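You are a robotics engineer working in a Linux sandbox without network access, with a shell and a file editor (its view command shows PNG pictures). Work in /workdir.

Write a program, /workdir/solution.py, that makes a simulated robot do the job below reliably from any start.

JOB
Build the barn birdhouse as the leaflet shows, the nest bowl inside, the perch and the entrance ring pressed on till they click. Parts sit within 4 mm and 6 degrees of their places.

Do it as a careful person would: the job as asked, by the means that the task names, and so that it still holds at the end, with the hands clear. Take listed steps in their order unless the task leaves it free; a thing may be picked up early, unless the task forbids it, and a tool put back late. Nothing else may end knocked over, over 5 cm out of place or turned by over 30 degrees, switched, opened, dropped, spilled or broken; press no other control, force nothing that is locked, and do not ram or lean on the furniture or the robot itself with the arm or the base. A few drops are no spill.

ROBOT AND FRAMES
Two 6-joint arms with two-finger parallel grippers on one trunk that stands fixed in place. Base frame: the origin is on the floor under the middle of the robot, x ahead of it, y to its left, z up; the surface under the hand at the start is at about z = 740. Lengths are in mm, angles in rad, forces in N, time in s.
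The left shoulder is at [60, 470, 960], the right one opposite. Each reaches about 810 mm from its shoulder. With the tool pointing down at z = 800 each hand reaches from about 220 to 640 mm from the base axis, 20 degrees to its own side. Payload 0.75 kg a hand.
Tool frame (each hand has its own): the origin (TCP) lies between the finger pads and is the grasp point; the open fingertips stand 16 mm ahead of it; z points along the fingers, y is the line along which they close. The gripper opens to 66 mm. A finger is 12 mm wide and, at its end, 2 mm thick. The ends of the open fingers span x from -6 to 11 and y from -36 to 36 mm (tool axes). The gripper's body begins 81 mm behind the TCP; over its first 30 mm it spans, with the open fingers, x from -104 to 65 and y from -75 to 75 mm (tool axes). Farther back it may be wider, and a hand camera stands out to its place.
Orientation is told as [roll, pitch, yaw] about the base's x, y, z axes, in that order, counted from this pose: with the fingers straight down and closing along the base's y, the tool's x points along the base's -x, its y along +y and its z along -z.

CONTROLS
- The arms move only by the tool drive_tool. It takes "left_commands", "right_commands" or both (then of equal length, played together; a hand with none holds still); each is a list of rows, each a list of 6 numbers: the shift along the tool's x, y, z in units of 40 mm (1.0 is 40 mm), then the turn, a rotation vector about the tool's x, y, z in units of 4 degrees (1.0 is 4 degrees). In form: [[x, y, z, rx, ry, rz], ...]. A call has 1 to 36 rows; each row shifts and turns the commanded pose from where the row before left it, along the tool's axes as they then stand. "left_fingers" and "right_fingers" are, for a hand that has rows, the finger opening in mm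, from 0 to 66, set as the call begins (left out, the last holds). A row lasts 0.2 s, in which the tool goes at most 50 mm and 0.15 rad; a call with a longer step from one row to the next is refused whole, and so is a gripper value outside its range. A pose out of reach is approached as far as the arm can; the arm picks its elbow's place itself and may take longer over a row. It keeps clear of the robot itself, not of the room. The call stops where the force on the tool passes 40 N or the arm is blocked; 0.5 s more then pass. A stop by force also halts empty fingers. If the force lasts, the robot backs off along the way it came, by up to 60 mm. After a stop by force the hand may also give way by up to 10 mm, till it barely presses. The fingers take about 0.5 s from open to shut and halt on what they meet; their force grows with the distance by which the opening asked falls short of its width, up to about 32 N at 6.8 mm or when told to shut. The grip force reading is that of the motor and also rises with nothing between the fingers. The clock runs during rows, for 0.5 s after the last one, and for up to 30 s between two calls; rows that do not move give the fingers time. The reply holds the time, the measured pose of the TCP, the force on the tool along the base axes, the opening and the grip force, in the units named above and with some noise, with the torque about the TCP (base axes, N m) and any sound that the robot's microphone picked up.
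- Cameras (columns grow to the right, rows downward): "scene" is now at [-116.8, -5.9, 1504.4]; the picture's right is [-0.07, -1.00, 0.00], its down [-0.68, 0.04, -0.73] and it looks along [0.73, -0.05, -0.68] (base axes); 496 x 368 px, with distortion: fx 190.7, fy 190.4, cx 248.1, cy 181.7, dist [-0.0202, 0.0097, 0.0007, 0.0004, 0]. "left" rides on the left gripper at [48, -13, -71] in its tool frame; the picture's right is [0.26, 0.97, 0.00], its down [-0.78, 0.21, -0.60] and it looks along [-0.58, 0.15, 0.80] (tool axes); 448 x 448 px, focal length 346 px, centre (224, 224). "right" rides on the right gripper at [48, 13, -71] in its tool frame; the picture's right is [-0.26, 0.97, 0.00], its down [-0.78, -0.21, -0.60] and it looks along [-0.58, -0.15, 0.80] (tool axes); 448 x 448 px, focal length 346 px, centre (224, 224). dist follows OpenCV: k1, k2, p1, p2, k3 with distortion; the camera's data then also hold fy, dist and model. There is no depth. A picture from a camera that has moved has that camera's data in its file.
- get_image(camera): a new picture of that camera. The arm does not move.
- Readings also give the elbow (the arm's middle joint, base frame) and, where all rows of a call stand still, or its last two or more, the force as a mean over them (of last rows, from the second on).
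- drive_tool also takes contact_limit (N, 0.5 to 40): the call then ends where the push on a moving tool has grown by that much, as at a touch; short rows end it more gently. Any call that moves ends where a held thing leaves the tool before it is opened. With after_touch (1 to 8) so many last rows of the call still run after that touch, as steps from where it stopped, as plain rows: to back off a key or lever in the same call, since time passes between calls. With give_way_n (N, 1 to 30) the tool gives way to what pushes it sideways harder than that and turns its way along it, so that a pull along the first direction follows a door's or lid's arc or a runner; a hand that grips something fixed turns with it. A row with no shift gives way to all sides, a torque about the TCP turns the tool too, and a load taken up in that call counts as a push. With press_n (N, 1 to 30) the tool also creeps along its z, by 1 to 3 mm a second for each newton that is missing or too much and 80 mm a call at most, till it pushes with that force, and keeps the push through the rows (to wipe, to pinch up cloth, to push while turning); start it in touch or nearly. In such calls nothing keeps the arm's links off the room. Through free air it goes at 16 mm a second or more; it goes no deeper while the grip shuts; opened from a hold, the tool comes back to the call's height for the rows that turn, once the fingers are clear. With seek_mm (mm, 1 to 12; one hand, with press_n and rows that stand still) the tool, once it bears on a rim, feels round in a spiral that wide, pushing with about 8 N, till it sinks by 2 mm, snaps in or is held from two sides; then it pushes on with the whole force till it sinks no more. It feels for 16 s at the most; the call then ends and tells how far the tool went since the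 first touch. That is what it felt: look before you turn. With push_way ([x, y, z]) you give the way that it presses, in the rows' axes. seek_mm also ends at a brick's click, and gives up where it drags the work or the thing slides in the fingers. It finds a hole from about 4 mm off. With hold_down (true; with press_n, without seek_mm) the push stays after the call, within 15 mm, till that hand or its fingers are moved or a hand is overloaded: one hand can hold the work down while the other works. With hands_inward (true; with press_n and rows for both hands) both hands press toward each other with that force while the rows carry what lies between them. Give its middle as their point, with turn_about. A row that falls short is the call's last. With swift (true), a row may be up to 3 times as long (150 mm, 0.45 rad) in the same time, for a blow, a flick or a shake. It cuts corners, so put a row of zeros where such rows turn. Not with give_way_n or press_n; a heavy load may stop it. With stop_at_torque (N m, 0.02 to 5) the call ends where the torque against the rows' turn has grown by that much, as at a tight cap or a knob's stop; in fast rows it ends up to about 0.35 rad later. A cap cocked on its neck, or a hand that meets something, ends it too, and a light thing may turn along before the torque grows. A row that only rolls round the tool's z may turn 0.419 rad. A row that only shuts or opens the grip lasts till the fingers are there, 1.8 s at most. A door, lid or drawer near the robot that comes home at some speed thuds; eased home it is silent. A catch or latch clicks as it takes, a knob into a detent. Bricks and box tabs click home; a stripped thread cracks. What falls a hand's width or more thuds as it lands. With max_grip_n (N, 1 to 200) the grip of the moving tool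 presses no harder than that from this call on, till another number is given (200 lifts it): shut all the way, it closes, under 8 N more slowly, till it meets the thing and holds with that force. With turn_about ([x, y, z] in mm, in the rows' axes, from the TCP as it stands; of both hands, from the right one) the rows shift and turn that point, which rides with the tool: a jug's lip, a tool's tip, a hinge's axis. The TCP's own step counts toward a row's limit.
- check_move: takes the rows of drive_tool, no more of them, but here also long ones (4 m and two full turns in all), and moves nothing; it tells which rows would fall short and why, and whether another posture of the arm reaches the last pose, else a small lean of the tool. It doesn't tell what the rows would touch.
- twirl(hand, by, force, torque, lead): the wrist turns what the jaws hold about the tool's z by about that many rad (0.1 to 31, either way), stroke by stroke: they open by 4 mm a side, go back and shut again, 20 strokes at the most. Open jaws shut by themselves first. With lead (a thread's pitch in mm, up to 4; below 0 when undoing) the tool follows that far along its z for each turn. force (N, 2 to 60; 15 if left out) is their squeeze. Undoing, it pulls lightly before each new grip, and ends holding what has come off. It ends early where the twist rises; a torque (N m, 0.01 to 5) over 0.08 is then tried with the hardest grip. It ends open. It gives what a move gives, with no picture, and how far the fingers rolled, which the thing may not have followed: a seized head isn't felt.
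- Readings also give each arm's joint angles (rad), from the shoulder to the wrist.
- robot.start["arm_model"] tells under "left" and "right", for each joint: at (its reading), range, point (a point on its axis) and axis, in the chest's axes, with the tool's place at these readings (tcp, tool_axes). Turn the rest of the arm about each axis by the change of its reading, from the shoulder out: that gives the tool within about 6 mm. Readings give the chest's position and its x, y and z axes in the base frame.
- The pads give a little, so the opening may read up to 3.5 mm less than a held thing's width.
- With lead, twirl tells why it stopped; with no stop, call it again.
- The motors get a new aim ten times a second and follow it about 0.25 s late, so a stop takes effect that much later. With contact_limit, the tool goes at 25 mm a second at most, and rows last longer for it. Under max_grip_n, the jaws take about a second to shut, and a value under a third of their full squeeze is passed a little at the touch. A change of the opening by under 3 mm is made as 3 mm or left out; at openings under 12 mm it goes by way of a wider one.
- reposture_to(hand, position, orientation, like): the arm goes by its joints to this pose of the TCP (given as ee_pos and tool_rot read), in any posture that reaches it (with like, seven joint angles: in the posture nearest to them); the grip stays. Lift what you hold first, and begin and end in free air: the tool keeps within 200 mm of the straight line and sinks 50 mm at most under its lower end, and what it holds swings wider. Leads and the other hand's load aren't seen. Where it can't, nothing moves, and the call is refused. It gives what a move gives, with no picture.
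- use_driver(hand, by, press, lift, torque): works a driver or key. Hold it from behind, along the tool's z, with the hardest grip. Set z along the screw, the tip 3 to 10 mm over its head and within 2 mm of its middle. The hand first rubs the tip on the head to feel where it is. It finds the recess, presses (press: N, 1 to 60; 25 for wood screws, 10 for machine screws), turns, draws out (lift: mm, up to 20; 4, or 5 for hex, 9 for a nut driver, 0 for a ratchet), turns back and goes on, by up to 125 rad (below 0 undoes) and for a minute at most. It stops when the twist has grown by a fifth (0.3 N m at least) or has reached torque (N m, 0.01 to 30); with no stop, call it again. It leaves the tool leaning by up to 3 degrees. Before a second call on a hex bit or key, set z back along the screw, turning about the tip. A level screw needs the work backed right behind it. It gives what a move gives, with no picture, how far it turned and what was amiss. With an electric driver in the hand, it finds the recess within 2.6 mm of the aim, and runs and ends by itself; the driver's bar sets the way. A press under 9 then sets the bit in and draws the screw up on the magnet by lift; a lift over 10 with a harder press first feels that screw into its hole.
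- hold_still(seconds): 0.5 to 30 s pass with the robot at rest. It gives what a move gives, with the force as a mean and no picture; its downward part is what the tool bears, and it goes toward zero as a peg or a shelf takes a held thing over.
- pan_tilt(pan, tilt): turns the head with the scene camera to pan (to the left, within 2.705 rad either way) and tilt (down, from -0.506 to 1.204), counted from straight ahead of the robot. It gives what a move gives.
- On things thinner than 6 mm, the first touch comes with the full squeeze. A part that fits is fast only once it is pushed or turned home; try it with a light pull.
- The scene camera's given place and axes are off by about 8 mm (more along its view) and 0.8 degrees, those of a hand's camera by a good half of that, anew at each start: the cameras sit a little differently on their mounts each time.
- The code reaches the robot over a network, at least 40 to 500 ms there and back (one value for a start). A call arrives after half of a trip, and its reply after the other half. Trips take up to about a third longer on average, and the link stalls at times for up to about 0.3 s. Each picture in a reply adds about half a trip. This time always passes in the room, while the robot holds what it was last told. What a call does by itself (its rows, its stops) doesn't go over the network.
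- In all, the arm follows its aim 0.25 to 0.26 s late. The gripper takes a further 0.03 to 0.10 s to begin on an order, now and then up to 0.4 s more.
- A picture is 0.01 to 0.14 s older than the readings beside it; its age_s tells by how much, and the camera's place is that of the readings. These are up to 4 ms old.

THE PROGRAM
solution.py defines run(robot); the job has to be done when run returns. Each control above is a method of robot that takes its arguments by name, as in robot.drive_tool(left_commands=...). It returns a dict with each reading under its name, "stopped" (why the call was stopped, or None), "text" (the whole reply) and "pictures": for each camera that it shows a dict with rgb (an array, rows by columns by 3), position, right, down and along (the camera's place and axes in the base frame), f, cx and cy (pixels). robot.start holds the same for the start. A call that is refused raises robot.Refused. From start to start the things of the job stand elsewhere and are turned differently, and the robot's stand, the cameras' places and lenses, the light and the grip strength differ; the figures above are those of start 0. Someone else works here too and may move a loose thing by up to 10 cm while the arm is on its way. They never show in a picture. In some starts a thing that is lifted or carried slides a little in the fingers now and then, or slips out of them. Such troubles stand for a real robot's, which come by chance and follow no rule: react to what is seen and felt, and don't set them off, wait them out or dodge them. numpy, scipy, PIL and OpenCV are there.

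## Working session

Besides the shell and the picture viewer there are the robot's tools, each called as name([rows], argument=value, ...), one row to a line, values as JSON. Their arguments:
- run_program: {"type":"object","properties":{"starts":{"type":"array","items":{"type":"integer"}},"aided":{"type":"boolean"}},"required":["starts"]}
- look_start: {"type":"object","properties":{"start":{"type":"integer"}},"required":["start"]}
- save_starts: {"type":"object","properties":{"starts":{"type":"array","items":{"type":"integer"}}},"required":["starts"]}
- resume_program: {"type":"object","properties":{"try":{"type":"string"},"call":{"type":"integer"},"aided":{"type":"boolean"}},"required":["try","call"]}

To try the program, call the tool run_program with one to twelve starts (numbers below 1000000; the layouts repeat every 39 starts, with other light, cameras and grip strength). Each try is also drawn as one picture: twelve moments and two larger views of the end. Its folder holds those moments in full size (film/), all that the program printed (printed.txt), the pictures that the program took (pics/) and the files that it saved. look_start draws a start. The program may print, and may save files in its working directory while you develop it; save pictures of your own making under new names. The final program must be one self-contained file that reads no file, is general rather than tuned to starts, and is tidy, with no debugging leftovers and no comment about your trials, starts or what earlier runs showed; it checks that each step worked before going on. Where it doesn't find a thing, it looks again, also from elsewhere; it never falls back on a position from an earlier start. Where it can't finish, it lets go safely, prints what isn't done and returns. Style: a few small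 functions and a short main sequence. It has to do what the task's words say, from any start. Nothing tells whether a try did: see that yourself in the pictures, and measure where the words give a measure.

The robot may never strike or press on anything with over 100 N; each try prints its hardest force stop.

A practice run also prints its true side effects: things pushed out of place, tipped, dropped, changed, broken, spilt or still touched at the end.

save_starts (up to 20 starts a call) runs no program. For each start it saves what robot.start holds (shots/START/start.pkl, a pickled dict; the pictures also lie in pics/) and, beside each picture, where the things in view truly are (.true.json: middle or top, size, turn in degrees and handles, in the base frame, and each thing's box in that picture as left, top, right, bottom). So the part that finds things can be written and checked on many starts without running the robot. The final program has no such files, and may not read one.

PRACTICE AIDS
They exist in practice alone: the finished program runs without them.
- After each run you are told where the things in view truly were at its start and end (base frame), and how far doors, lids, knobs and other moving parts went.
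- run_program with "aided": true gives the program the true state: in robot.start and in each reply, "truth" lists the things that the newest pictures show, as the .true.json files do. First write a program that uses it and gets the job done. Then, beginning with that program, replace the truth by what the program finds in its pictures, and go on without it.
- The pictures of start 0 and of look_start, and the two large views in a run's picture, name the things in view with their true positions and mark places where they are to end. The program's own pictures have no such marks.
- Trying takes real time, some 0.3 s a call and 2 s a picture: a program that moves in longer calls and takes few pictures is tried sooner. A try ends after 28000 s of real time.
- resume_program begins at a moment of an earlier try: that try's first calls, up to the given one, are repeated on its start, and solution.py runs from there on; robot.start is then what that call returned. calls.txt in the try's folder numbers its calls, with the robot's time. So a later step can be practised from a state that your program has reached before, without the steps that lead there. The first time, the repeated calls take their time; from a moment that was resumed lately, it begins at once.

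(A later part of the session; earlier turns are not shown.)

```bash
cd /workdir; cat src/s7*.py src/s8*.py
```

```text
# ---------------------------------------------------------------- looking and finding

def rests(lift, step, span, lying=EYE):
    return [shift(0, 0, lift) @ spin(Z, yaw) @ lying for yaw in range(0, span, step)]


# For things that lie about: their paint, the area it shows (mm2) and the ways they may rest.
LOOSE = {
    "board": ("red", (5000, 90000), [EYE]),
    "floor": ("green", (2500, 45000), rests(26, 15, 360)),
    "bowl": ("brown", (500, 5000), rests(0, 1, 1)),
    "ring": ("white", (300, 2600), rests(6, 1, 1)),
    "perch": ("yellow", (130, 900), rests(6.5, 15, 360, spin(Y, 90))),
    "beam": ("white", (700, 7500), rests(4, 10, 180) + rests(7, 10, 360, spin(Y, 90))),
    "cupola": ("white", (300, 2600), rests(0, 15, 90)),
    "hat": ("teal", (400, 3000), rests(0, 15, 180)),
}
STOCK = joined({name: RACKED[name] for name in RACKED if "wall" in name or "gable" in name})
REACH = np.repeat([1, 60], 3)


class Eyes:
    """Takes pictures and keeps the world up to date with them."""

    def __init__(self, robot, world):
        self.robot, self.world = robot, world
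        self.cast = {camera: np.zeros(3) for camera in (*HANDS, "scene")}
        self.mount = {}
        for hand in HANDS:
            self.mount[hand] = inv(read_pose(robot.start, hand)) @ Picture(robot.start["pictures"][hand], 0).told
            world.put(hand + " eye", hand, self.mount[hand], spread(4.5, .45))

    def take(self, camera):
        world = self.world
        self.picture = Picture(self.robot.get_image(camera=camera)["pictures"][camera], self.cast[camera])
        self.eye = camera + " eye"
        if camera in HANDS:
            world.read[camera] = backward(camera, self.picture.told @ inv(self.mount[camera]))
        else:
            world.put(self.eye, None, self.picture.told, spread(7, .8))
        bare = self.backdrop(None)[1].astype(int) == PAINT["board"]
        if bare.sum() > 8000:
            self.cast[camera] += (np.median(self.picture.tint[bare], 0) - MEAN[PAINT["board"]]) * [.15, .4, .4]

    def backdrop(self, without):
        """Rendering of everything known but one thing."""
        world, view = self.world, inv(self.world.pose(self.eye))
        names = [name for name in world.known() + list(HANDS) if name != without]
        near, paints = self.picture.render([(world.shape(name), view @ world.pose(name)) for name in names])
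        for hand in HANDS:
            centres, radii = spheres(hand, world.joints(hand)[None], 0)
            for centre, radius in zip(carry(view, centres[0]), radii * .9):
                if radius > 0 and centre[2] > radius * 1.5:
                    place = tuple(self.picture.project(centre).astype(int).tolist())
                    cv2.circle(near, place, int(radius * self.picture.focal / centre[2]), 1 / centre[2], -1)
        return near, paints

    def fit(self, name, backdrop, shape=None, slack=0, start=np.zeros(6)):
        return Fit(self.picture, shape or self.world.shape(name), self.world.pose(name, self.eye),
                   self.world.doubt(name, self.eye) + slack, backdrop, start)

    def measure(self, name, far=True):
        """Refines a thing's pose on the last picture, if need be allowing for a far slip. False if it isn't there."""
        backdrop, slack, trials = self.backdrop(name), self.world.slack(name), []
        sizes, ways = np.linalg.eigh(slack * np.outer(REACH, REACH))
        starts = [ways[:, k] * sizes[k] ** .5 * share / REACH for k in (-1, -2) for share in (4, -4)]
        tries = [(0, .28, np.zeros(6)), (2.5, .4, np.zeros(6))] + [(6, .46, start) for start in [np.zeros(6), *starts]]
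        for scale, least, start in tries[:None if far else 1]:
            fit = self.fit(name, backdrop, slack=slack * scale ** 2, start=start)
            sound = fit.count >= (50 if scale else 20) and fit.fill > .3 and fit.surprise < 7
            trials.append(((fit.quality - least) * sound, -len(trials), fit, scale))
            if max(trials)[0] > (.16 if len(trials) < 3 else .05) or trials[0][2].count < 12:
                break
        margin, _, fit, scale = max(trials)
        self.last, self.scale = fit, _
        if margin > 0:
            self.world.loosen(name, slack * scale ** 2)
            self.world.fuse(name, self.eye, fit)
        return margin > 0

    def in_view(self, name):
        centre = carry(self.world.pose(name, self.eye), SHAPES[name].boxes[0].mean(0))
        return 30 < centre[2] < 480 and self.picture.inside(self.picture.project(centre), 0)

    def measure_all(self, names):
        return [name for name in names if name != "board" and self.in_view(name) and self.measure(name, far=False)]

    def ground(self, pixel, z):
        camera = self.world.pose(self.eye)
        ray = camera[:3, :3] @ self.picture.rays(pixel)
        return camera[:3, 3] + ray * (z - camera[2, 3]) / min(ray[2], -.05)

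    def blobs(self, name, backdrop):
        """Patches of a thing's paint that nothing known accounts for."""
        paint, (least, most), _ = LOOSE[name]
        taken = cv2.dilate(np.uint8(backdrop[1] >= PAINT["wood"]), np.ones((5, 5))) > 0
        mask = np.uint8((self.picture.classes == PAINT[paint]) & ~taken)
        mask = cv2.morphologyEx(mask, cv2.MORPH_OPEN, np.ones((2, 2)))
        merged = cv2.dilate(mask, np.ones((13, 13) if name in ("board", "floor") else (3, 3)))
        count, labels = cv2.connectedComponents(merged)
        found = []
        for blob in [(labels == k) & (mask > 0) for k in range(1, count) if (labels == k).sum() > 25]:
            place = self.ground(np.argwhere(blob).mean(0)[::-1], BOARD + 15)
            area = blob.sum() * (carry(inv(self.world.pose(self.eye)), place)[2] / self.picture.focal) ** 2
            if least < area < most and 190 < place[0] < 800 and -720 < place[1] < 560:
                found.append((area, place, blob))
        return sorted(found, key=lambda item: -item[0])[:5]

    def overlay(self, name, shape, frame, blob, backdrop):
        """Slides a resting shape under a blob. Gives how well the two agree, and the pose."""
        view, middle, agree = inv(self.world.pose(self.eye)), np.argwhere(blob).mean(0)[::-1], 0
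        for _ in range(2):
            near, paints = self.picture.render([(shape, view @ frame)], backdrop)
            shown = (paints.astype(int) == PAINT[LOOSE[name][0]]) & (near > backdrop[0])
            shown &= (paints % 1 < .25) | (LOOSE[name][0] != "white")
            if not shown.any():
                return 0, frame
            centre = np.argwhere(shown).mean(0)[::-1]
            frame = shift(self.ground(middle, BOARD + 15) - self.ground(centre, BOARD + 15)) @ frame
            shown = np.roll(shown, np.rint(middle - centre).astype(int), (1, 0))
            agree = (shown & blob).sum() / (shown | blob).sum()
        return agree, frame

    def rest(self, name, frame, mm, degrees):
        """Notes a thing as lying on the board, on the table, or tilted over the board's edge."""
        sink, tilt, ground = .4, .3, "board" if name == "floor" else None
        if name not in ("board", "floor"):
            beyond = (np.abs(carry(inv(self.world.pose("board")) @ frame, HULLS[name])[:, :2]) - [170, 400]).max(1)
            drop = 6 if beyond.min() > 4 else 2 if beyond.max() > -4 else 0
            frame = shift(0, 0, BOARD - drop - carry(frame, HULLS[name])[:, 2].min()) @ frame
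            sink, tilt, ground = (2.5, 8, None) if drop == 2 else (.7, .7, None if drop else "board")
        turn = adjoint(pose(frame[:3, :3].T))
        cover = turn @ spread((mm, mm, sink), (tilt, tilt, degrees)) @ turn.T
        self.world.put(name, ground, inv(self.world.pose(ground)) @ frame, cover)

    def spot(self, name):
        """Searches the whole of the last picture for a loose thing."""
        world = self.world
        mounted = {part: world.base[part] for part, holder in world.parent.items() if holder == name}
        shape = STOCK if name == "board" else joined({name: EYE, **mounted})
        world.forget(name)
        backdrop, trials = self.backdrop(name), []
        for _, place, blob in self.blobs(name, backdrop):
            if name not in ("board", "floor") and (blob[[1, -2]].any() or blob[:, [1, -2]].any()):
                continue
            starts = [shift(place[:2] - (name == "board") * np.array([80, 250]), BOARD) @ rest for rest in LOOSE[name][2]]
            laid = sorted([self.overlay(name, shape, start, blob, backdrop) for start in starts], key=lambda item: -item[0])
            for agree, frame in laid[:6]:
                if agree > max(.3, laid[0][0] * .6):
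                    self.rest(name, frame, 15 if name in ("board", "floor") else 6, 2 if name == "board" else 8)
                    fit = self.fit(name, backdrop, shape)
                    whole = self.picture.inside(self.picture.project(carry(fit.frame, shape.edges[:, 0])), 0).mean()
                    sure = min(1, fit.count / 40, whole / .8, fit.fill / .55)
                    trials.append((fit.quality * sure + agree * .15, fit, frame))
                    world.forget(name)
        score, fit, frame = max(trials, key=lambda trial: trial[0], default=(0, None, None))
        if score > .45:
            self.rest(name, frame, 25, 12)
            world.fuse(name, self.eye, fit)
        return score > .45

    def glimpses(self, name):
        """Places on the last picture where a thing that isn't found may be."""
        return [place for _, place, _ in self.blobs(name, self.backdrop(name))[:2]]

# ---------------------------------------------------------------- grasps, places and plans

BACK_OFF, RACK_OPENING = 45, 42
LEANS = (-55, -45, -35, -20, 0, 10, 20, 30, 38, 45)


def holds(points, leans=LEANS, yaws=(0,), liked=20, base=EYE):
    """Tool poses in a part's frame that close along its y and lean about it, with a cost for each."""
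    return [(base @ spin(Z, yaw) @ pose(DOWN, point) @ spin(Y, lean) @ shift(-PAD), abs(lean - liked) / 15 + .7 * k)
            for yaw in yaws for k, point in enumerate(points) for lean in leans]


class Part:
    """How a part is held, and where and how it goes in. Place and mouth are in the floor's frame.

    Spare grasps serve only to move the part about on the board."""

    def __init__(self, width, grasps, alike, place, mouth, depth, half, play=24, lift=32, spare=()):
        self.width, self.opening, self.lift = width, min(width + play, OPEN), lift
        self.grasps, self.costs = map(np.array, zip(*grasps, *spare))
        self.spare = np.arange(len(self.grasps)) >= len(grasps)
        self.alike = np.array([spin(Z, yaw) for yaw in range(0, 360, alike)])
        self.place, self.mouth, self.depth, self.half = place, mouth, depth, np.array(half)


def wall_part(x):
    grasps = holds([(5, 0, 86), (25, 0, 86)], range(10, 71, 10), liked=40)
    return Part(8, grasps, 180, shift(x, 0, 0) @ spin(Z, 90), shift(x, 0, 0), TAB, (4, 28))


def gable_part(y, alike):
    grasps = holds([(29, 0, 104), (42, 0, 96)], range(10, 81, 10), range(0, alike, 180), 45)
    return Part(8, grasps, alike, shift(0, y, 0), shift(0, y, 0), TAB, (36, 4), play=30)


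def panel_part(side):
    def on_slope(along, out):
        x, z = EAVE + along * UPHILL + out * OUTWARD
        return shift(side * x, 0, z) @ spin(Y, side * SLOPE)
    grasps = holds([(69, 0, 14), (69, 0, 0)], range(30, 91, 10), liked=55)
    place = on_slope(20.65, 4) @ spin(Y, -side * 90) @ spin(Z, 90)
    return Part(8, grasps, 180, place, on_slope(24.85, 11), 11, (8, 58))


def on_front(out, z):
    return shift(0, -58 - out, z) @ UPRIGHT


def on_ridge(z, yaw=0):
    return shift(0, 0, NOTCH + z) @ spin(Z, yaw)


CROSSWISE = spin(Z, 90)
PARTS = {
    "floor": Part(29, holds([(0, -33.3, -2), (0, 33.3, -2)], LEANS[2:-1], range(0, 360, 90), 10), 360, EYE, EYE, 0, (0, 0), play=11, lift=45),
    "bowl": Part(52, holds([(0, 0, 24)]) + holds([(0, 0, 28)], (-60, -55, 35), liked=0), 10, shift(0, 0, -14), EYE, 14, (21, 21)),
    "far wall": wall_part(54), "near wall": wall_part(-54),
    "flower gable": gable_part(54, 180), "front gable": gable_part(-54, 360),
    "perch": Part(13, holds([(8, 0, 2.5)], (30, 38), (0,), 38, spin(Y, -90))
                  + holds([(-8, 0, 2.5)], (-55, -48), (180,), 0, spin(Y, -90)), 15,
                  on_front(18, PEG), on_front(8.8, PEG), 8.8, (3, 3),
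                  spare=holds([(0, 0, 2.5)], LEANS[2:], (0, 180), 10, spin(Y, -90))),
    "ring": Part(48, holds([(0, 0, 2.5)], liked=0), 15, on_front(6, HOLE), on_front(6, HOLE), 6, (17, 17)),
    "beam": Part(13, holds([(x, 0, 15) for x in (0, 25, -25, 50, -50)], base=CROSSWISE), 180,
                 on_ridge(0), on_ridge(11), 11, (7, 58), spare=holds([(2.5, 0, 33)], (35, 45, 55, 68, 80), liked=0)),
    "first panel": panel_part(1), "second panel": panel_part(-1),
    "cupola": Part(28, holds([(0, 0, 17)]), 90, on_ridge(24), on_ridge(35), 11, (5, 5)),
    "hat": Part(26, holds([(0, 0, 16.5)], yaws=(0, 90)), 180, on_ridge(52), on_ridge(59), 7, (5, 5)),
    "vane": Part(49, holds([(0, 1, 31)], base=CROSSWISE) + holds([(0, -1, 31)], base=inv(CROSSWISE)), 360,
                 on_ridge(75.5, 180), on_ridge(75.5), 12.7, (6, 3)),
}


GABLES = ["flower gable", "front gable"]
ROOF = ["beam", "first panel", "second panel", "cupola", "hat", "vane"]
HOSTS = {"perch": GABLES[1:], "ring": GABLES[1:], "beam": GABLES, "first panel": GABLES, "second panel": GABLES,
         "cupola": ["beam"], "hat": ["cupola"], "vane": ["hat"]}
# For the parts that click: the middle of the squeeze, how far the fingers stay back from it, their opening and leans.
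PINCHES = {"perch": ((0, -73, PEG), 7, OPEN, [15]), "ring": ((0, -61, HOLE), 21, 42, range(-50, 51, 5))}


def pinching(world, name, hands):
    """The hand and the tool's pose on the floor for squeezing a part home against the front gable."""
    (point, short, opening, leans), options = PINCHES[name], []
    for hand, (grasp, cost) in itertools.product(hands, holds([(0, 0, 0)], leans, (0, 180), 0, shift(point))):
        grasp = grasp @ shift(0, 0, -short)
        joints = backward(hand, [world.pose("floor") @ grasp @ shift(0, 0, -back) for back in (0, 25, 50)])
        room = Room(world, hand, [name] + GABLES[1:] * (name == "perch"), PARK[OTHER[hand]] if len(hands) > 1 else None)
        value = min(leeway(joints).min() * 30, room.clearance(joints, opening).min() * 2, 8)
        options += [(value - cost, len(options), hand, grasp)] * int(value > -1)
    if not options:
        raise Trouble(f"there is no room to press the {name} on")
    log('pinching', max(options)[:3])
    return max(options)[2:]


def ease(world, name, frame, way=Z * 30, rough=False):
    """How much room (mm) there is to hold a part at a pose, by hand, like pose and grasp; negative if none."""
    part, values = PARTS[name], []
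    tools = (frame @ part.alike)[:, None] @ part.grasps
    for hand in HANDS:
        joints = backward(hand, np.stack([tools, tools @ shift(0, 0, -BACK_OFF), shift(way) @ tools], 2))
        value = np.minimum(leeway(joints).min(2) * 80, 12)
        if not rough and (value > 0).any():
            room = Room(world, hand, [name], PARK[OTHER[hand]])
            clear = room.clearance(joints[value > 0].reshape(-1, 6), part.opening, nimble=3)
            value[value > 0] = np.minimum(value[value > 0], clear.reshape(-1, 3).min(1))
        for blocked in world.blocked:
            value[norm((tools - blocked)[..., :3, :] * [60, 60, 60, 1], axis=(2, 3)) < 22] = -1
        awkward = (joints[:, :, 0, [3, 5]] ** 2).sum(-1) / 30 + np.maximum(1.1 - joints[..., 2].min(2), 0)
        values.append(value / (1 + awkward))
    return np.array(values)


def ease_at_place(world, name, site):
    part = PARTS[name]
    way = (site @ part.mouth)[:3, 2] * (part.depth + 15)
    return np.where(part.spare, -20, ease(world, name, site @ part.place, way))


class Move:
    """The easiest hand and grasp for carrying a part, from the ease at both ends."""

    def __init__(self, name, picking, placing):
        part, value = PARTS[name], np.minimum(picking.max(1), placing.max(1))
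        side, grasp = np.unravel_index((value - part.costs + 20 * (value > 1) + 10 * (value > 2.5)).argmax(), value.shape)
        like = part.alike[picking[side, :, grasp].argmax()]
        self.ease, self.hand, self.grasp = value[side, grasp], HANDS[side], like @ part.grasps[grasp]
        self.turn = part.alike[placing[side, :, grasp].argmax()] @ inv(like)


def mounting(world, name, site):
    return Move(name, ease(world, name, world.pose(name)), ease_at_place(world, name, site))


def foreseen(world, name, site):
    """The world as it will be when a part's turn comes."""
    future = copy.deepcopy(world)
    for earlier in itertools.takewhile(lambda other: other != name, PARTS):
        future.put(earlier, None, site @ PARTS[earlier].place, 0)
    return future


def crowded(world, name, rest, stands, margin):
    """Whether anything is within the margin round a part that rests on the board at each of these stands."""
    flat = carry(rest, HULLS[name])
    spans = zip(flat.min(0)[:2] - margin + 8, flat.max(0)[:2] + margin - 8)
    grid = level(list(itertools.product(*[np.linspace(a, b, 2 + int((b - a) / 16)) for a, b in spans])), 9)
    points = grid @ stands[:, :3, :3].transpose(0, 2, 1) + stands[:, None, :3, 3]
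    return distances(points, world.obstacles([name], ground=False), ground=False).min(1) < 8


def resting_places(world, name, rest, site):
    """Free poses on the board for a loose part."""
    spots = np.array([shift(x, y, 0) for x in range(-140, 141, 20) for y in range(-375, 376, 25)])
    yaws = np.array([spin(Z, yaw) for yaw in range(0, 1 if name in ("bowl", "ring") else 360, 30)])
    stands = (spots[:, None] @ yaws).reshape(-1, 4, 4)
    corners = np.array(list(itertools.product(*carry(rest, SHAPES[name].boxes[0]).T)))
    corners = corners @ stands[:, :3, :3].transpose(0, 2, 1) + stands[:, None, :3, 3]
    stands = world.pose("board") @ stands[(np.abs(corners[..., :2]) < [190 if name == "floor" else 162, 392]).all((1, 2))]
    if name == "floor":
        return stands[~crowded(world, name, rest, stands, 10)] @ rest
    stands = stands[~crowded(world, name, rest, stands, 16)]
    return stands[~crowded(foreseen(world, name, site), name, rest, stands, 16)] @ rest


def relays(world, name, rest, site, goal):
    """Moves to resting places, each with the lesser of its own ease and that of going on to the goal."""
    source, future = world.pose(name), foreseen(world, name, site)
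    picking, near, ranked = ease(world, name, source), site if name == "floor" else source, []
    for frame in sorted(resting_places(world, name, rest, site), key=lambda frame: np.dot(gap(frame, near), (1, .5)))[:900]:
        there = ease(world, name, frame, rough=True).max(1)
        first, second = np.minimum(picking.max(1), there).max(), np.minimum(there, goal.max(1)).max()
        if first > 1:
            ranked.append((-min(first, second, 8), len(ranked), frame))
    for _, rank, frame in sorted(ranked)[:60]:
        move = Move(name, picking, ease(world, name, frame))
        if move.ease > 1:
            value = min(move.ease, Move(name, ease(future, name, frame), goal).ease)
            yield value, -rank, move, frame @ move.turn
            if value > 6:
                return


def relay(world, name, site):
    """A move to a resting place from which a part gets on more easily. Gives the move and the pose."""
    goal = ease_at_place(foreseen(world, name, site), name, site)
    options = list(relays(world, name, LOOSE[name][2][0], site, goal))
    if not options and name == "beam":
        raising = np.where(PARTS[name].spare & (PARTS[name].costs < 4), 12, -20) + 0 * goal
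        options = list(relays(world, name, shift(0, 0, 7) @ spin(Y, 90), site, raising))
    if not options:
        raise Trouble(f"the {name} is out of reach")
    return max(options)[2:]


def handle(world, racks, way):
    """The hand and the tool's pose on the board for sliding the board along a way by one of these racks."""
    options = []
    for rack, hand in itertools.product(racks, HANDS):
        base, end = shift(RACKED[rack][:2, 3], 0) @ CROSSWISE, RACKS[rack][1] / 2 - 12
        grasps, costs = map(np.array, zip(*holds([(0, 0, 10), (end, 0, 10)], LEANS[4:], (0, 180), 20, base)))
        tools, room = world.pose("board") @ grasps, Room(world, hand, rival=PARK[OTHER[hand]])
        joints = backward(hand, np.stack([tools, shift(way * 1.6) @ tools, tools @ shift(0, 0, -BACK_OFF)], 1))
        for grasp, cost, rows in zip(grasps, costs, joints):
            clear = room.clearance(rows[::2], RACK_OPENING).min()
            options.append((min(leeway(rows).min() * 40, clear * 4, 14) - cost, len(options), hand, grasp))
    if max(options)[0] < 0:
        raise Trouble("the board can't be moved")
    return max(options)[2:]


VIEWS = np.array([spin(Z, azimuth) @ spin(Y, 90 + elevation) @ spin(Z, roll) for azimuth in range(0, 360, 15)
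                  for elevation in (12, 25, 38, 50, 62, 75) for roll in range(0, 360, 30)])


def vantages(world, hand, point, distance, wish, unlike=(), ignore=()):
    """Postures with a free view of a point, best first: along the wished direction, and unlike earlier ones."""
    reaches = [shift(point) @ VIEWS @ shift(0, 0, -distance * scale) for scale in (1, 1.3)]
    cameras = np.vstack(reaches) @ spin(X, -11)
    joints = backward(hand, cameras @ inv(world.pose(hand + " eye", hand)))
    cost = norm(unit(point - cameras[:, :3, 3]) - unit(wish), axis=1) * norm(wish) * 1500
    cost += norm((joints - world.joints(hand)) * LEVERS, axis=1) * .4 + np.repeat([0, 250], len(VIEWS))
    if len(unlike):
        cost -= norm((joints[:, None] - unlike) * [1.5, 1.5, 1.5, 1, 1.5, .6], axis=2).min(1) * 500
    room, sight = Room(world, hand), Room(world, hand, ignore)
    for k in sorted(np.flatnonzero(leeway(joints) > .06), key=cost.__getitem__):
        ray = point + np.outer(np.linspace(25, distance * .8, 20), unit(cameras[k, :3, 3] - point))
        if sight.free(ray).min() > 4 and room.clearance(joints[k], OPEN)[0] > 28:
            yield joints[k]
```

```bash
cd /workdir; cat src/s9*.py src/sb*.py; cat devrun.py build.py
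```

```text
# ---------------------------------------------------------------- finding the parts

SMALL = ("beam", "bowl", "hat", "ring", "cupola", "perch")
SWEEPS = [(-60, -290), (-60, 290), (-80, 150), (-80, -100), (110, -90), (110, 60), (90, 330), (-150, 380),
          (-150, -380), (60, -380), (170, 250)]


class Scout:
    """Moves the hand cameras about to calibrate the arms and to find things."""

    def __init__(self, robot):
        self.robot, self.world = robot, World()
        self.arms = {hand: Arm(robot, self.world, hand) for hand in HANDS}
        self.eyes = Eyes(robot, self.world)

    def post(self, hand, point, distance, wish, unlike=(), ignore=()):
        """Turns a hand's camera on a point. False where the arm can't get a view."""
        for joints in itertools.islice(vantages(self.world, hand, point, distance, wish, unlike, ignore), 3):
            with contextlib.suppress(Trouble):
                self.arms[hand].travel(joints, OPEN)
                return True
        return False

    def watch(self, hand, *view, **options):
        if self.post(hand, *view, **options):
            self.eyes.take(hand)
            return True
        return False

    def nearer(self, point):
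        """The hand on a point's side, or else the empty one; the other arm is parked."""
        hand = min(HANDS, key=lambda hand: (bool(self.arms[hand].load), norm(point - SHOULDER[hand])))
        self.arms[OTHER[hand]].park()
        return hand

    def overview(self, names):
        """Finds large things with the head's camera."""
        for arm in self.arms.values():
            arm.park()
        for pan, tilt in ((0, .9), (-.25, .8), (.25, 1)):
            self.robot.pan_tilt(pan=pan, tilt=tilt)
            self.eyes.take("scene")
            if all(self.eyes.spot(name) for name in names):
                return
        raise Trouble(f"the {' or the '.join(names)} is not in sight")

    def calibrate(self, hand):
        """Views the floor from unlike postures, which tells the arm's errors."""
        used = []
        self.arms[OTHER[hand]].park()
        for distance in (300, 250, 280, 230, 250):
            if self.watch(hand, self.world.pose("floor")[:3, 3], distance, -Z * .4, used):
                used.append(self.world.joints(hand))
                if self.eyes.measure("floor", far=False) or self.eyes.spot("floor"):
                    self.eyes.measure_all([name for name in self.world.known() if name != "floor"])
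                    for name in self.missing(SMALL) * (len(used) > 2):
                        self.eyes.spot(name)

    def missing(self, names):
        return [name for name in names if name not in self.world.parent]

    def sweep(self, names, first=()):
        """Looks over the board place by place, and then closer at what was glimpsed, till these things are found."""
        places = [*first, *carry(self.world.pose("board"), level(SWEEPS, 15))]
        glimpsed = []
        for point in places:
            if self.missing(names) and self.watch(self.nearer(point), point, 290, -Z, ignore=SHAPES):
                self.eyes.measure_all(self.world.known())
                for name in self.missing(names):
                    if not self.eyes.spot(name):
                        glimpsed += [(name, place) for place in self.eyes.glimpses(name)]
        for k, (name, point) in enumerate(glimpsed[:12]):
            again = any(norm(point - other) < 30 for _, other in glimpsed[:k])
            wish = -Z + unit(point - SHOULDER[HANDS[int(point[1] < 0)]]) * again
            if self.missing([name]) and self.watch(self.nearer(point), point, 190, wish):
                self.eyes.spot(name)

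    def regard(self, hand, name):
        """Measures a part that the other hand holds. True if it is seen."""
        frame = self.world.pose(name) @ shift(SHAPES[name].boxes[0].mean(0))
        for wish in (frame[:3, 1], -frame[:3, 1], -Z):
            if self.watch(hand, frame[:3, 3], 220, wish, ignore=[name]):
                self.world.slacken(name, 2)
                if self.eyes.measure(name):
                    return True
        return False

    def inspect(self, name, parent, frame):
        """Looks for a thing at a given seat, from one side after another. True if it is there."""
        point = carry(self.world.pose(parent) @ frame, SHAPES[name].boxes[0].mean(0))
        for wish in (X - Z, Y - Z, -Y - Z):
            self.world.put(name, parent, frame, spread(1.5, 1.5))
            if self.watch(self.nearer(point), point, 230, wish * .6, ignore=[name]) and self.eyes.measure(name):
                return True
        self.world.forget(name)
        return False

    def orient(self, name):
        """Tells which way round the perch or the hat lies, by the dark of its socket or slot."""
        world, eyes = self.world, self.eyes
        frame = world.pose(name)
        for side in (1, -1, 0):
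            wish = -Z if name == "hat" else frame[:3, 2] * side - Z * .6
            if self.watch(self.nearer(frame[:3, 3]), frame[:3, 3], 150, wish * 2, ignore=[name]) and eyes.measure(name):
                toward = unit(world.pose(eyes.eye, name)[:3, 3])[2]
                if name == "hat":
                    marks, flip = [level(np.outer([-5, 5], way), 23.5) for way in np.eye(2)], spin(Z, 90)
                else:
                    marks, flip = [level(circle(radius), np.sign(toward) * 18) for radius in (1.2, 4.3)], spin(X, 180)
                seen = [eyes.picture.project(carry(world.pose(name, eyes.eye), points)) for points in marks]
                inner, outer = [np.median(sample(eyes.picture.tint, pixels[None])[..., 0]) for pixels in seen]
                log('orient', name, toward, inner, outer)
                if abs(toward) > .45:
                    right = inner < outer if name == "hat" else (inner < outer - .15) == (toward < 0)
                    return eyes.rest(name, world.pose(name) @ (EYE if right else flip), 1, 2)
        raise Trouble(f"it can't be seen which way the {name} lies")

    def survey(self):
        self.overview(["board", "floor"])
        for name, frame in RACKED.items():
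            self.world.put(name, "board", frame, spread(.8, 1))
        for hand in HANDS:
            self.calibrate(hand)
        self.sweep(SMALL)
        self.home = self.world.pose("board")


def run(robot):
    builder = Builder(robot)
    try:
        builder.survey()
        for name in PARTS:
            builder.mount(name)
        builder.return_board()
        undone = builder.review()
    except (Trouble, robot.Refused) as trouble:
        print("Stopped:", trouble)
        undone = [name for name in PARTS if name not in builder.places]
    builder.retire()
    print("Not in place: " + ", ".join(undone) if undone else "The birdhouse is built.")
"""dev wrapper: logging, overlays, checkpoints"""
import sys,os,pickle,time,copy,traceback
sys.path.insert(0,'/workdir')
import bird
from bird import *
del run
np.set_printoptions(precision=2,suppress=True,linewidth=190)
class Proxy:
    def __init__(s,robot,n=0): s._r=robot; s.n=n; s.start=robot.start; s.Refused=robot.Refused; s.t=0; s.last=None
    def __getattr__(s,k):
        f=getattr(s._r,k)
        def call(**kw):
            s.n+=1; r=f(**kw); s.t=r.get('time',s.t); s.last=r
            if r.get('stopped') or r.get('heard') or 'out of reach' in r.get('text',''): log('  !!',k,r.get('stopped'),r.get('heard'),r['text'][:260].replace('\n',' | '))
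            if k!='get_image':
                h='left' if 'left_commands' in kw or kw.get('hand')=='left' else 'right'
                print(s.n,f'{s.t:.1f}',k,h,len(kw.get(h+'_commands',[])),np.round(r[h+'_ee_pos'],1),'F',np.round(r[h+'_ft_force'],0),'w',r[h+'_gripper_width'],'q',np.round(backward(h,read_pose(r,h)),3).tolist(),file=CALLF,flush=True)
            return r
        return call
P=[None]; SH=[0]
def log(*a):
    print(f'[{P[0].n} {P[0].t:.0f}s]',*a,file=LOGF,flush=True)
bird.log=log
def snap(world):
    w=copy.copy(world); w.state=world.state.copy(); w.cover=world.cover.astype(np.float64).copy()
    for k in ('parent','base','read','opening'): setattr(w,k,dict(getattr(world,k)))
    w.blocked=list(getattr(world,"blocked",[]))
    return w
_take=Eyes.take
def take(s,camera):
    _take(s,camera); SH[0]=P[0].n
    s.rec=dict(n=P[0].n,data=P[0].last['pictures'][camera],camera=camera,cast=s.cast[camera].copy(),before=snap(s.world),fits=[],truth=P[0].last.get('truth'),mount=s.mount)
    dump(s)
def dump(s):
    s.rec['after']=snap(s.world); pickle.dump(s.rec,open(f'look_{s.rec["n"]:04d}.pkl','wb'))
Eyes.take=take
_measure=Eyes.measure
def measure(s,name,*a,**k):
    s.last=None; p0=s.world.pose(name,s.eye) if name in s.world.parent else None
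    ok=_measure(s,name,*a,**k); f=s.last
    if f is not None:
        g=gap(p0,f.frame)
        log(f'    {s.eye[0]} {name}: {"ok" if ok else "NO"} q{f.quality:.2f} f{f.fill:.2f} n{f.count} s{f.surprise:.1f} d{g[0]:.1f}/{g[1]:.1f}'+(f' x{-s.scale}' if s.scale else ''))
        s.rec['fits'].append((name,f.frame,ok,f.quality)); dump(s)
    return ok
Eyes.measure=measure
_spot=Eyes.spot
def spot(s,name,*a,**k):
    t=time.time(); ok=_spot(s,name,*a,**k)
    if ok:
        F=s.world.pose(name); log(f'    {s.eye[0]} spot {name}: {F[:3,3].round(0)} yaw {np.degrees(np.arctan2(F[1,0],F[0,0])):.0f} ({time.time()-t:.1f}s)')
        s.rec['fits'].append((name,s.world.pose(name,s.eye),ok,0)); dump(s)
    return ok
Eyes.spot=spot
def checkpoint(b,tag=''):
    r=b.robot; b.robot=b.eyes.robot=None
    for a in b.arms.values(): a.robot=None
    pickle.dump(b,open(f'ck_{r.n:04d}.pkl','wb')); attach(b,r); log('== checkpoint',tag)
def attach(b,r):
    b.robot=b.eyes.robot=r
    for a in b.arms.values(): a.robot=r
def begin(robot,n=0):
    global LOGF,CALLF
    CALLF=open('moves.txt','w'); LOGF=open('log.txt','w'); P[0]=Proxy(robot,n); return P[0]
def resume(robot,folder,n):
    r=begin(robot,n); b=pickle.load(open(f'/workdir/runs/{folder}/ck_{n:04d}.pkl','rb')); attach(b,r)
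    for a in b.arms.values():
        if not hasattr(a,'sag'): a.sag=a.lags.mean(0); a.drag=DRAG; a.unladen=a.sag
    if not hasattr(b.world,"blocked"): b.world.blocked=[]
    if not hasattr(b,'places'): b.places={'floor':EYE,**{n:b.world.base[n] for n in b.world.known() if b.world.parent[n]=='floor'}}
    return b

def whole(robot,folder=None,n=0,upto=None,before=None):
    if folder: b=resume(robot,folder,n)
    else: b=Builder(begin(robot))
    try:
        if before: before(b)
        if not folder: b.survey(); checkpoint(b,'survey')
        for name in PARTS:
            if name in b.places and (name not in PINCHES or name in b.snapped): continue
            b.mount(name); checkpoint(b,name)
            if name==upto: print('UPTO',name); return
        b.return_board()
        print('ALL DONE',b.review())
    except Exception as e: log(traceback.format_exc()); print('FAILED',repr(e))
    try: b.retire()
    except Exception as e: log(traceback.format_exc()); print('RETIRE FAILED',repr(e))
import glob
src=''.join(open(f).read().rstrip('\n')+'\n\n' for f in sorted(glob.glob('/workdir/src/s*.py'))).rstrip('\n')+'\n'
open('/workdir/bird.py','w').write(src)
```

```bash
cd /workdir; cat src/sa*.py
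```

```text
# ---------------------------------------------------------------- handling the parts

class Lost(Trouble):
    """A part is not where it was thought to be."""

    def __init__(self, name):
        super().__init__(f"the {name} is not where it was")
        self.name = name


class Handler(Scout):
    """Picks parts up, carries them and puts them down."""

    def behold(self, hand, name, scale=1):
        self.eyes.take(hand)
        self.world.slacken(name, scale)
        return self.eyes.measure(name)

    def pick(self, name, move):
        world, hand, arm, part = self.world, move.hand, self.arms[move.hand], PARTS[name]

        def tool(back):
            return world.pose(name) @ move.grasp @ shift(0, 0, -back)
        self.arms[OTHER[hand]].park()
        arm.travel(backward(hand, tool(BACK_OFF)), part.opening)
        for back in (26, 17) if name == "floor" else (20, 0):
            if not self.behold(hand, name, .7):
                raise Lost(name)
            arm.glide(tool(back), 7)
        arm.settle(tool(back), 1)
        if back:
            arm.glide(tool(0), 4)
            log('      entered', to_twist(inv(tool(0)) @ arm.tool()) * [1, 1, 1, 57, 57, 57])
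        if (inv(tool(0)) @ arm.tool())[2, 3] < -3.5 or gap(tool(0), arm.tool())[0] > 6:
            world.blocked.append(tool(0))
            self.let_go(hand, name)
            raise Trouble(f"the way to the {name} is blocked")
        width = arm.grip(0)
        log('gripped', name, width, to_twist(inv(tool(0)) @ arm.tool()) * [1, 1, 1, 57, 57, 57])
        if abs(width - part.width + 1) > 5:
            self.let_go(hand, name)
            raise Trouble(f"the fingers missed the {name}")
        out = (world.pose("floor") @ part.mouth)[:3, 2] if world.parent[name] == "floor" else Z
        self.move, self.source = move, world.pose(name, "board")
        world.put(name, hand, inv(move.grasp), spread(.8, .8))
        arm.load, arm.unladen = name, arm.sag
        arm.glide(shift(out * part.lift) @ arm.tool(), 5, free=False)
        self.check_hold(hand, name, 2)
        log('in hand', name, world.opening[hand], to_twist(shift(-PAD) @ world.pose(name, hand) @ move.grasp @ shift(PAD)) * [1, 1, 1, 57, 57, 57])

    def check_hold(self, hand, name, scale=1):
        if self.world.opening[hand] < 3 or not self.behold(hand, name, scale):
            raise Lost(name)

    def let_go(self, hand, name):
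        arm = self.arms[hand]
        arm.sag, arm.load = arm.unladen if arm.load else arm.sag, None
        arm.grip(PARTS[name].opening)
        arm.glide(arm.tool() @ shift(0, 0, -BACK_OFF), 7)

    def set_down(self, hand, name, frame):
        world, arm = self.world, self.arms[hand]

        def tool(height):
            return shift(0, 0, height) @ frame @ inv(world.pose(name, hand))
        arm.travel(backward(hand, tool(PARTS[name].lift)))
        self.check_hold(hand, name)
        arm.glide(tool(7), 7)
        arm.settle(tool(7), 2)
        arm.glide(tool(-5), 2, free=False)
        log('set down', to_twist(inv(frame) @ world.pose(name)) * [1, 1, 1, 57, 57, 57])
        reached = world.pose(name)
        yaw = np.degrees(to_twist(reached @ inv(frame))[5])
        self.eyes.rest(name, shift(reached[:2, 3], frame[2, 3]) @ spin(Z, yaw) @ pose(frame[:3, :3]), 2.5, 2.5)
        self.let_go(hand, name)
        if not self.behold(hand, name):
            raise Lost(name)

    def shift_aside(self, name, site):
        move, frame = relay(self.world, name, site)
        log('relay', name, move.hand, move.ease, frame[:3, 3])
        self.pick(name, move)
        self.set_down(move.hand, name, frame)

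    def drag(self, racks, way):
        """Slides the board over the table by one of these empty racks."""
        world = self.world
        hand, grasp = handle(world, racks, way)
        arm = self.arms[hand]

        def tool(back):
            return world.pose("board") @ grasp @ shift(0, 0, -back)
        self.arms[OTHER[hand]].park()
        arm.travel(backward(hand, tool(BACK_OFF)), RACK_OPENING)
        self.eyes.take(hand)
        self.eyes.measure_all(world.known())
        arm.glide(tool(0), 7)
        arm.settle(tool(0), 1.5)
        if abs(arm.grip(0) - 19) < 4:
            point = carry(arm.tool(), PAD)
            with contextlib.suppress(Trouble):
                arm.haul(way)
            self.follow_board(point, (carry(arm.tool(), PAD) - point) * [1, 1, 0])
        arm.grip(RACK_OPENING)
        arm.glide(arm.tool() @ shift(0, 0, -BACK_OFF), 7)
        self.locate_board(hand)

    def follow_board(self, point, moved):
        """Notes that a point of the board has moved; pulled off its middle, the board turns as well."""
        board = self.world.pose("board")
        lever = (point - board[:3, 3]) * [1, 1, 0]
        yaw = np.degrees(np.cross(lever, moved)[2] / (lever @ lever + 230 ** 2))
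        log('board moved', moved, yaw)
        move = adjoint(inv(board) @ shift(point))
        cover = move @ spread((3, 3, .2), (.1, .1, 2)) @ move.T
        self.world.put("board", None, shift(moved) @ about(point, spin(Z, yaw)) @ board, cover)

    def locate_board(self, hand):
        """Measures the board anew by the house and by what else stands on it."""
        for distance in (330, 270, 300):
            if self.watch(hand, self.world.pose("floor")[:3, 3], distance, -Z) and self.eyes.measure("floor"):
                self.eyes.measure_all(self.world.known())
                return log('board', to_twist(self.world.pose('board')) * [1, 1, 1, 57, 57, 57])
        raise Trouble("the floor is not to be seen")

    def clinch(self, name, hands):
        """Squeezes the perch or the ring home, with one finger behind the gable. True at its snap."""
        hand, grasp = pinching(self.world, name, hands)
        arm, opening, clear = self.arms[hand], PINCHES[name][2], (148 - grasp[2, 3]) / -grasp[2, 2]

        def tool(back):
            return self.world.pose("floor") @ grasp @ shift(0, 0, -back)
        if len(hands) > 1:
            self.arms[OTHER[hand]].park()
        arm.travel(backward(hand, tool(clear)), opening)
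        if not self.behold(hand, "floor") | self.eyes.measure("front gable"):
            raise Lost("floor")
        arm.glide(tool(0), 7)
        arm.settle(tool(0), 1)
        log('clinch', hand, grasp[:3, 2], arm.grip(0), arm.heard, arm.reply[hand + '_gripper_force'], to_twist(inv(tool(0)) @ arm.tool()) * [1, 1, 1, 57, 57, 57])
        snapped = "snap" in arm.heard or "click" in arm.heard
        arm.grip(opening)
        arm.glide(tool(clear), 8)
        self.world.slacken("floor", 2)
        return snapped


PECKS = [(0, 0), (0, 0), (0, .6), (0, -.6), (.6, 0), (-.6, 0), (0, 1.2), (0, -1.2)]


class Fitting:
    """Brings a held part to its place. Motions are told in the mouth's frame, from where the part begins to enter."""

    def __init__(self, builder, name):
        self.builder, self.world, self.name, self.part = builder, builder.world, name, PARTS[name]
        self.hand, self.place = builder.move.hand, self.part.place @ builder.move.turn
        self.arm, self.cameras, self.hosts = builder.arms[self.hand], [self.hand], HOSTS.get(name, ["floor"])
        self.tip = inv(self.place) @ self.part.mouth @ shift(0, 0, -self.part.depth)
        self.hold = self.world.pose(name, self.hand) @ self.tip
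        self.weights = np.r_[1, 1, .3, np.maximum(self.part.half[::-1] * .5, 12), max(self.part.half.max() * .8, 12)]

    def mouth(self):
        """The mouth's pose, as the parts that form it really stand."""
        frames = [self.world.pose(host) @ inv(self.builder.places[host]) for host in self.hosts]
        if len(frames) == 1:
            return frames[0] @ self.part.mouth
        ends = [carry(frame, self.part.mouth[:3, 3] + Y * y) for frame, y in zip(frames, (54, -54))]
        return pose((self.world.pose("floor") @ self.part.mouth)[:3, :3], np.mean(ends, 0))

    def tool(self, motion):
        return self.mouth() @ motion @ inv(self.hold)

    def reached(self):
        return inv(self.mouth()) @ self.world.pose(self.name) @ self.tip

    def sunk(self):
        """How deep the part is in, at its highest corner."""
        return -carry(self.reached(), level(rect(*self.part.half * 1.6), 0))[:, 2].max()

    def report(self, tag):
        log(tag, to_twist(self.reached()) * [1, 1, 1, 57, 57, 57], round(self.sunk(), 1))

    def sight(self):
        """Measures the part and the house with the cameras that are on them."""
        world, eyes, seen = self.world, self.builder.eyes, set()
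        bearing = list(dict.fromkeys(["floor", *self.hosts]))
        others = [name for name in self.builder.places if name not in [*bearing, self.name, "bowl"]]
        for name in [*bearing, *others, self.name]:
            world.slacken(name, .6 if name == "floor" else 1)
        for hand in self.cameras:
            eyes.take(hand)
            seen |= {name for name in bearing if eyes.measure(name, far=name not in seen)}
            eyes.measure_all(others)
            seen |= {name for name in [self.name] if eyes.measure(name, far=name not in seen)}
        self.report('sight')
        if self.name not in seen:
            raise Lost(self.name)
        if not seen & set(bearing):
            raise Lost("floor")

    def hover(self, motion, within):
        self.hold = self.world.pose(self.name, self.hand) @ self.tip
        self.arm.glide(self.tool(shift(0, 0, 4) @ motion), 4)
        self.arm.settle(self.tool(motion), within, self.hold, self.weights)
        self.report('hover')

    def slide(self, motions, short=False):
        tools = np.array([self.tool(motion) for motion in motions])
        self.arm.follow(self.arm.supple(tools, self.hold, self.weights) if short else backward(self.hand, tools), free=False)
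        self.report('slide')
        self.sight()

    def approach(self):
        other, point = OTHER[self.hand], carry(self.mouth(), (0, 0, 14))
        aside = np.sign(self.part.mouth[1, 3]) * (self.name in GABLES)
        self.arm.travel(backward(self.hand, self.tool(shift(0, aside * 14, 24))))
        wish = unit(unit((point - SHOULDER[other]) * [1, 1, 0]) - Z * .5) * .6
        if "panel" in self.name:
            wish = wish * .6 - self.mouth()[:3, 2] * .7
        if self.name not in ("bowl", *PINCHES) and self.builder.post(other, point, 200, wish, ignore=[self.name]):
            self.cameras.insert(0, other)
        self.sight()
        self.hover(shift(0, aside * 2, 6), 1.6)

    def circling(self, radius, z):
        """A rubbing motion. On the roof it keeps across the ridge, as the gables would tilt along it."""
        angles, twist = np.linspace(0, 4 * np.pi, 20), radius / max(self.part.half.max(), 25)
        sizes = np.minimum(angles / np.pi, 1) * np.minimum(4 - angles / np.pi, 1)
        return [shift(radius * size * np.cos(angle), radius * size * np.sin(angle) * (self.name not in ROOF), z)
                @ spin(Z, np.degrees(twist * size * np.sin(angle * 1.5)) * .7) for angle, size in zip(angles, sizes)]

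    def hook(self):
        """Hangs the ring on its collar by its top, lets it centre itself there, and swings it on."""
        stations = np.array([(2, 1, 8), (2, -2.5, 8), (-1.5, -3, 8), (-1.2, -4, 2), (-.5, -5.5, 1)])
        rows = np.vstack([np.linspace(first, second, 4, False) for first, second in zip(stations, stations[1:])])
        motions = [shift(0, lift, z) @ about((0, 17, 0), spin(X, -tilt)) for lift, z, tilt in rows]
        self.hover(motions[0], .8)
        self.slide(motions[1:])

    def enter(self):
        """Gets the part's end into its mouth: by straight tries a little apart, and by feeling round for it."""
        for attempt, aim in enumerate(PECKS):
            self.sight()
            if self.name == "ring":
                self.hook()
            else:
                self.hover(shift(aim, 1.8), .5)
                self.slide([shift(aim, z) for z in np.linspace(1, -3.5, 6)], short=True)
            for radius in (1.3, 2.3)[:max(0, attempt // 3 if self.name in ROOF else attempt + 1)]:
                if self.sunk() < 1.4:
                    self.slide(self.circling(radius, -3.5))
            if self.sunk() >= 1.4:
                return
            self.arm.glide(self.tool(shift(0, 0, 6)), 3)
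        raise Trouble(f"the {self.name} does not go in")

    def seat(self):
        """Slides the part home, or as far as it goes before its snap."""
        depth = self.part.depth - 2 * (self.name in PINCHES)
        for radius, beyond in ((0, 1), (1, 2), (1.8, 4), (2.5, 6)):
            if self.sunk() > depth - 1.6 - .8 * (self.name in ROOF):
                return
            zs = np.linspace(-max(self.sunk(), 3), -depth - beyond, 8)
            self.slide([shift(0, 0, z) for z in zs] + (self.circling(radius, zs[-1]) if radius else []))
        if self.sunk() < depth / 2:
            raise Trouble(f"the {self.name} sticks")

    def straighten(self):
        """Draws a leaning roof back over the floor's middle by the part that sits on it."""
        for gain in (1, 1.5, 2):
            lean = (self.world.pose(self.name, "floor") - self.place)[1, 3]
            log('lean', round(lean, 1), [round((self.world.pose(g, 'floor') @ shift(0, 0, 125))[1, 3], 1) for g in GABLES])
            if abs(lean) < 1.5:
                return
            self.slide([shift(0, -lean * gain * share, -self.part.depth) for share in (.3, .6, 1)])

    def release(self):
        offset = to_twist(inv(self.place) @ self.world.pose(self.name, "floor"))
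        self.world.put(self.name, "floor", self.place, spread(1.5, 1.5), offset * .7)
        self.builder.places[self.name] = self.place
        self.builder.let_go(self.hand, self.name)
        self.sight()


class Builder(Handler):
    """Works through the leaflet, taking up each part from the state that it is in."""

    def __init__(self, robot):
        super().__init__(robot)
        self.places, self.snapped, self.oriented = {}, set(), set()

    def site(self):
        """Where the floor is, or is to go: near enough for both arms, the path toward the right one."""
        if "floor" in self.places:
            return self.world.pose("floor")
        board = self.world.pose("board")
        return shift(carry(board, (-98, 12 - board[1, 3], 0))[:2], BOARD + 26)

    def in_the_way(self, name):
        world, site = self.world, self.site()
        plot = inv([site @ shift(0, -10, 0)]), np.array([[80, 90, 100]])
        near = distances(carry(world.pose(name), HULLS[name]), plot, False).min()
        return near < 12 or near < 60 and mounting(foreseen(world, name, site), name, site).ease < 2

    def misplaced(self, name):
        part, frame = PARTS[name], self.world.pose(name, "floor")
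        middle = shift(SHAPES[name].boxes[0].mean(0))
        mm, degrees = min([gap(frame @ like @ middle, part.place @ middle) for like in part.alike], key=lambda miss: miss[1])
        if len(part.alike) > 4:
            degrees = np.degrees(np.arccos(np.clip(frame[:3, 2] @ part.place[:3, 2], -1, 1)))
        log('off', name, round(mm, 1), round(degrees, 1))
        return mm > 3.2 + 1.5 * (name in PINCHES and name not in self.snapped) or degrees > 5 + 3 * (name in PINCHES)

    def at_the_brink(self, name):
        return carry(self.world.pose(name, "board"), HULLS[name])[:, 0].min() < -168

    def clear_of(self, hinders):
        """Moves one loose part that hinders aside. True if none does."""
        for name in SMALL:
            if name in self.world.parent and name not in self.places and hinders(name):
                self.shift_aside(name, self.site())
                return False
        return True

    def empty_racks(self, side):
        return [name for name in RACKED if name in self.places and RACKED[name][1, 3] * side > 0]

    def drawn(self, side):
        """How far one side of the board has come from where it was."""
        return carry(self.world.pose("board"), Y * side * 220) - carry(self.home, Y * side * 220)

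    def fetch(self, name):
        move = mounting(self.world, name, self.site())
        side = np.sign(RACKED[name][1, 3]) if name in RACKED else 0
        log('plan', name, move.hand, round(move.ease, 1), 'z', move.grasp[:3, 2])
        if move.ease < 2.5 and self.empty_racks(side) and norm(self.drawn(side)) < 70:
            if self.clear_of(self.at_the_brink):
                self.drag(self.empty_racks(side), -X * (50 if move.ease < -10 else 28))
        elif move.ease > 1:
            if name != "floor" or self.clear_of(self.in_the_way):
                self.pick(name, move)
        elif name in LOOSE:
            if name != "floor" or self.clear_of(self.in_the_way):
                self.shift_aside(name, self.site())
        else:
            raise Trouble(f"the {name} is out of reach")

    def return_board(self):
        """Pushes the board back if it was drawn far."""
        for _ in range(4):
            side = max((1, -1), key=lambda side: norm(self.drawn(side)))
            if norm(self.drawn(side)) < 36:
                return
            self.drag(self.empty_racks(side), -self.drawn(side) * [1, 1, 0])
        raise Trouble("the board is not back in its place")

    def fit(self, name):
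        if name == "floor":
            self.set_down(self.move.hand, name, self.site())
            self.places[name] = EYE
            return
        fitting = self.f = Fitting(self, name)
        fitting.approach()
        try:
            fitting.enter()
            fitting.seat()
        except Trouble:
            fitting.arm.glide(fitting.tool(shift(0, 0, 24)), 4)
            raise
        if name in ROOF:
            fitting.straighten()
        if name == "ring" and self.clinch(name, [OTHER[fitting.hand]]):
            self.snapped.add(name)
        fitting.release()

    def advance(self, name):
        """Takes the next step with a part. True once it is in place."""
        world = self.world
        if name not in world.parent:
            raise Lost(name)
        elif world.parent[name] in HANDS:
            self.fit(name)
        elif name not in self.places:
            if name in ("perch", "hat") and name not in self.oriented:
                self.orient(name)
                self.oriented.add(name)
            self.fetch(name)
        elif name != "floor" and self.misplaced(name):
            del self.places[name]
        elif name in PINCHES and name not in self.snapped:
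            if not self.clinch(name, HANDS):
                raise Trouble(f"the {name} did not click")
            self.snapped.add(name)
        else:
            return True
        return False

    def refind(self, name):
        """Looks for a lost part: in the fingers, where it last was, and then all over the board."""
        world = self.world
        for hand, arm in self.arms.items():
            if arm.load == name:
                if world.opening[hand] > 3 and self.regard(OTHER[hand], name):
                    return
                self.let_go(hand, name)
        if name == "floor":
            self.overview([name])
            return self.locate_board(self.nearer(world.pose(name)[:3, 3]))
        last = [world.pose(name)[:3, 3]] if name in world.parent else []
        world.forget(name)
        self.oriented.discard(name)
        place = self.places.pop(name, PARTS[name].place)
        if last and norm(last[0] - (self.site() @ place)[:3, 3]) < 40 and self.inspect(name, "floor", place):
            self.places[name] = place
        elif name in LOOSE:
            self.sweep([name], [np.r_[point[:2], BOARD + 15] for point in last])
        else:
            self.inspect(name, "board", RACKED[name])

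    def mount(self, name):
        troubles = 0
        for _ in range(20):
            try:
                if self.advance(name):
                    return
            except Trouble as trouble:
                print(f"{name}: {trouble}")
                log('TROUBLE', trouble)
                troubles += 1
                if troubles > 3:
                    raise
                if isinstance(trouble, Lost):
                    self.refind(trouble.name)
        raise Trouble(f"the {name} does not get to its place")

    def review(self):
        """Looks the house over from both sides. Gives the parts that are not in place."""
        seen = {"floor", "bowl"}
        for hand in HANDS:
            self.arms[OTHER[hand]].park()
            point = carry(self.world.pose("floor"), (0, 0, 110))
            if self.watch(hand, point, 260, unit(point - SHOULDER[hand]), ignore=self.places):
                for name in self.places:
                    self.world.slacken(name)
                seen |= {name for name in self.places if name != "bowl" and self.eyes.measure(name, far=name not in seen)}
        log('review', seen)
        return [name for name in PARTS if name not in self.places or name != "floor" and self.misplaced(name)]

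    def retire(self):
        """Puts back what a hand still holds, and takes both hands away."""
        for hand, arm in self.arms.items():
            if arm.load:
                name = arm.load
                with contextlib.suppress(Trouble, self.robot.Refused):
                    arm.glide(shift(0, 0, 30) @ arm.tool())
                    self.set_down(hand, name, self.world.pose("board") @ self.source)
        for arm in self.arms.values():
            with contextlib.suppress(Trouble, self.robot.Refused):
                if arm.load:
                    self.let_go(arm.hand, arm.load)
                arm.park()
```

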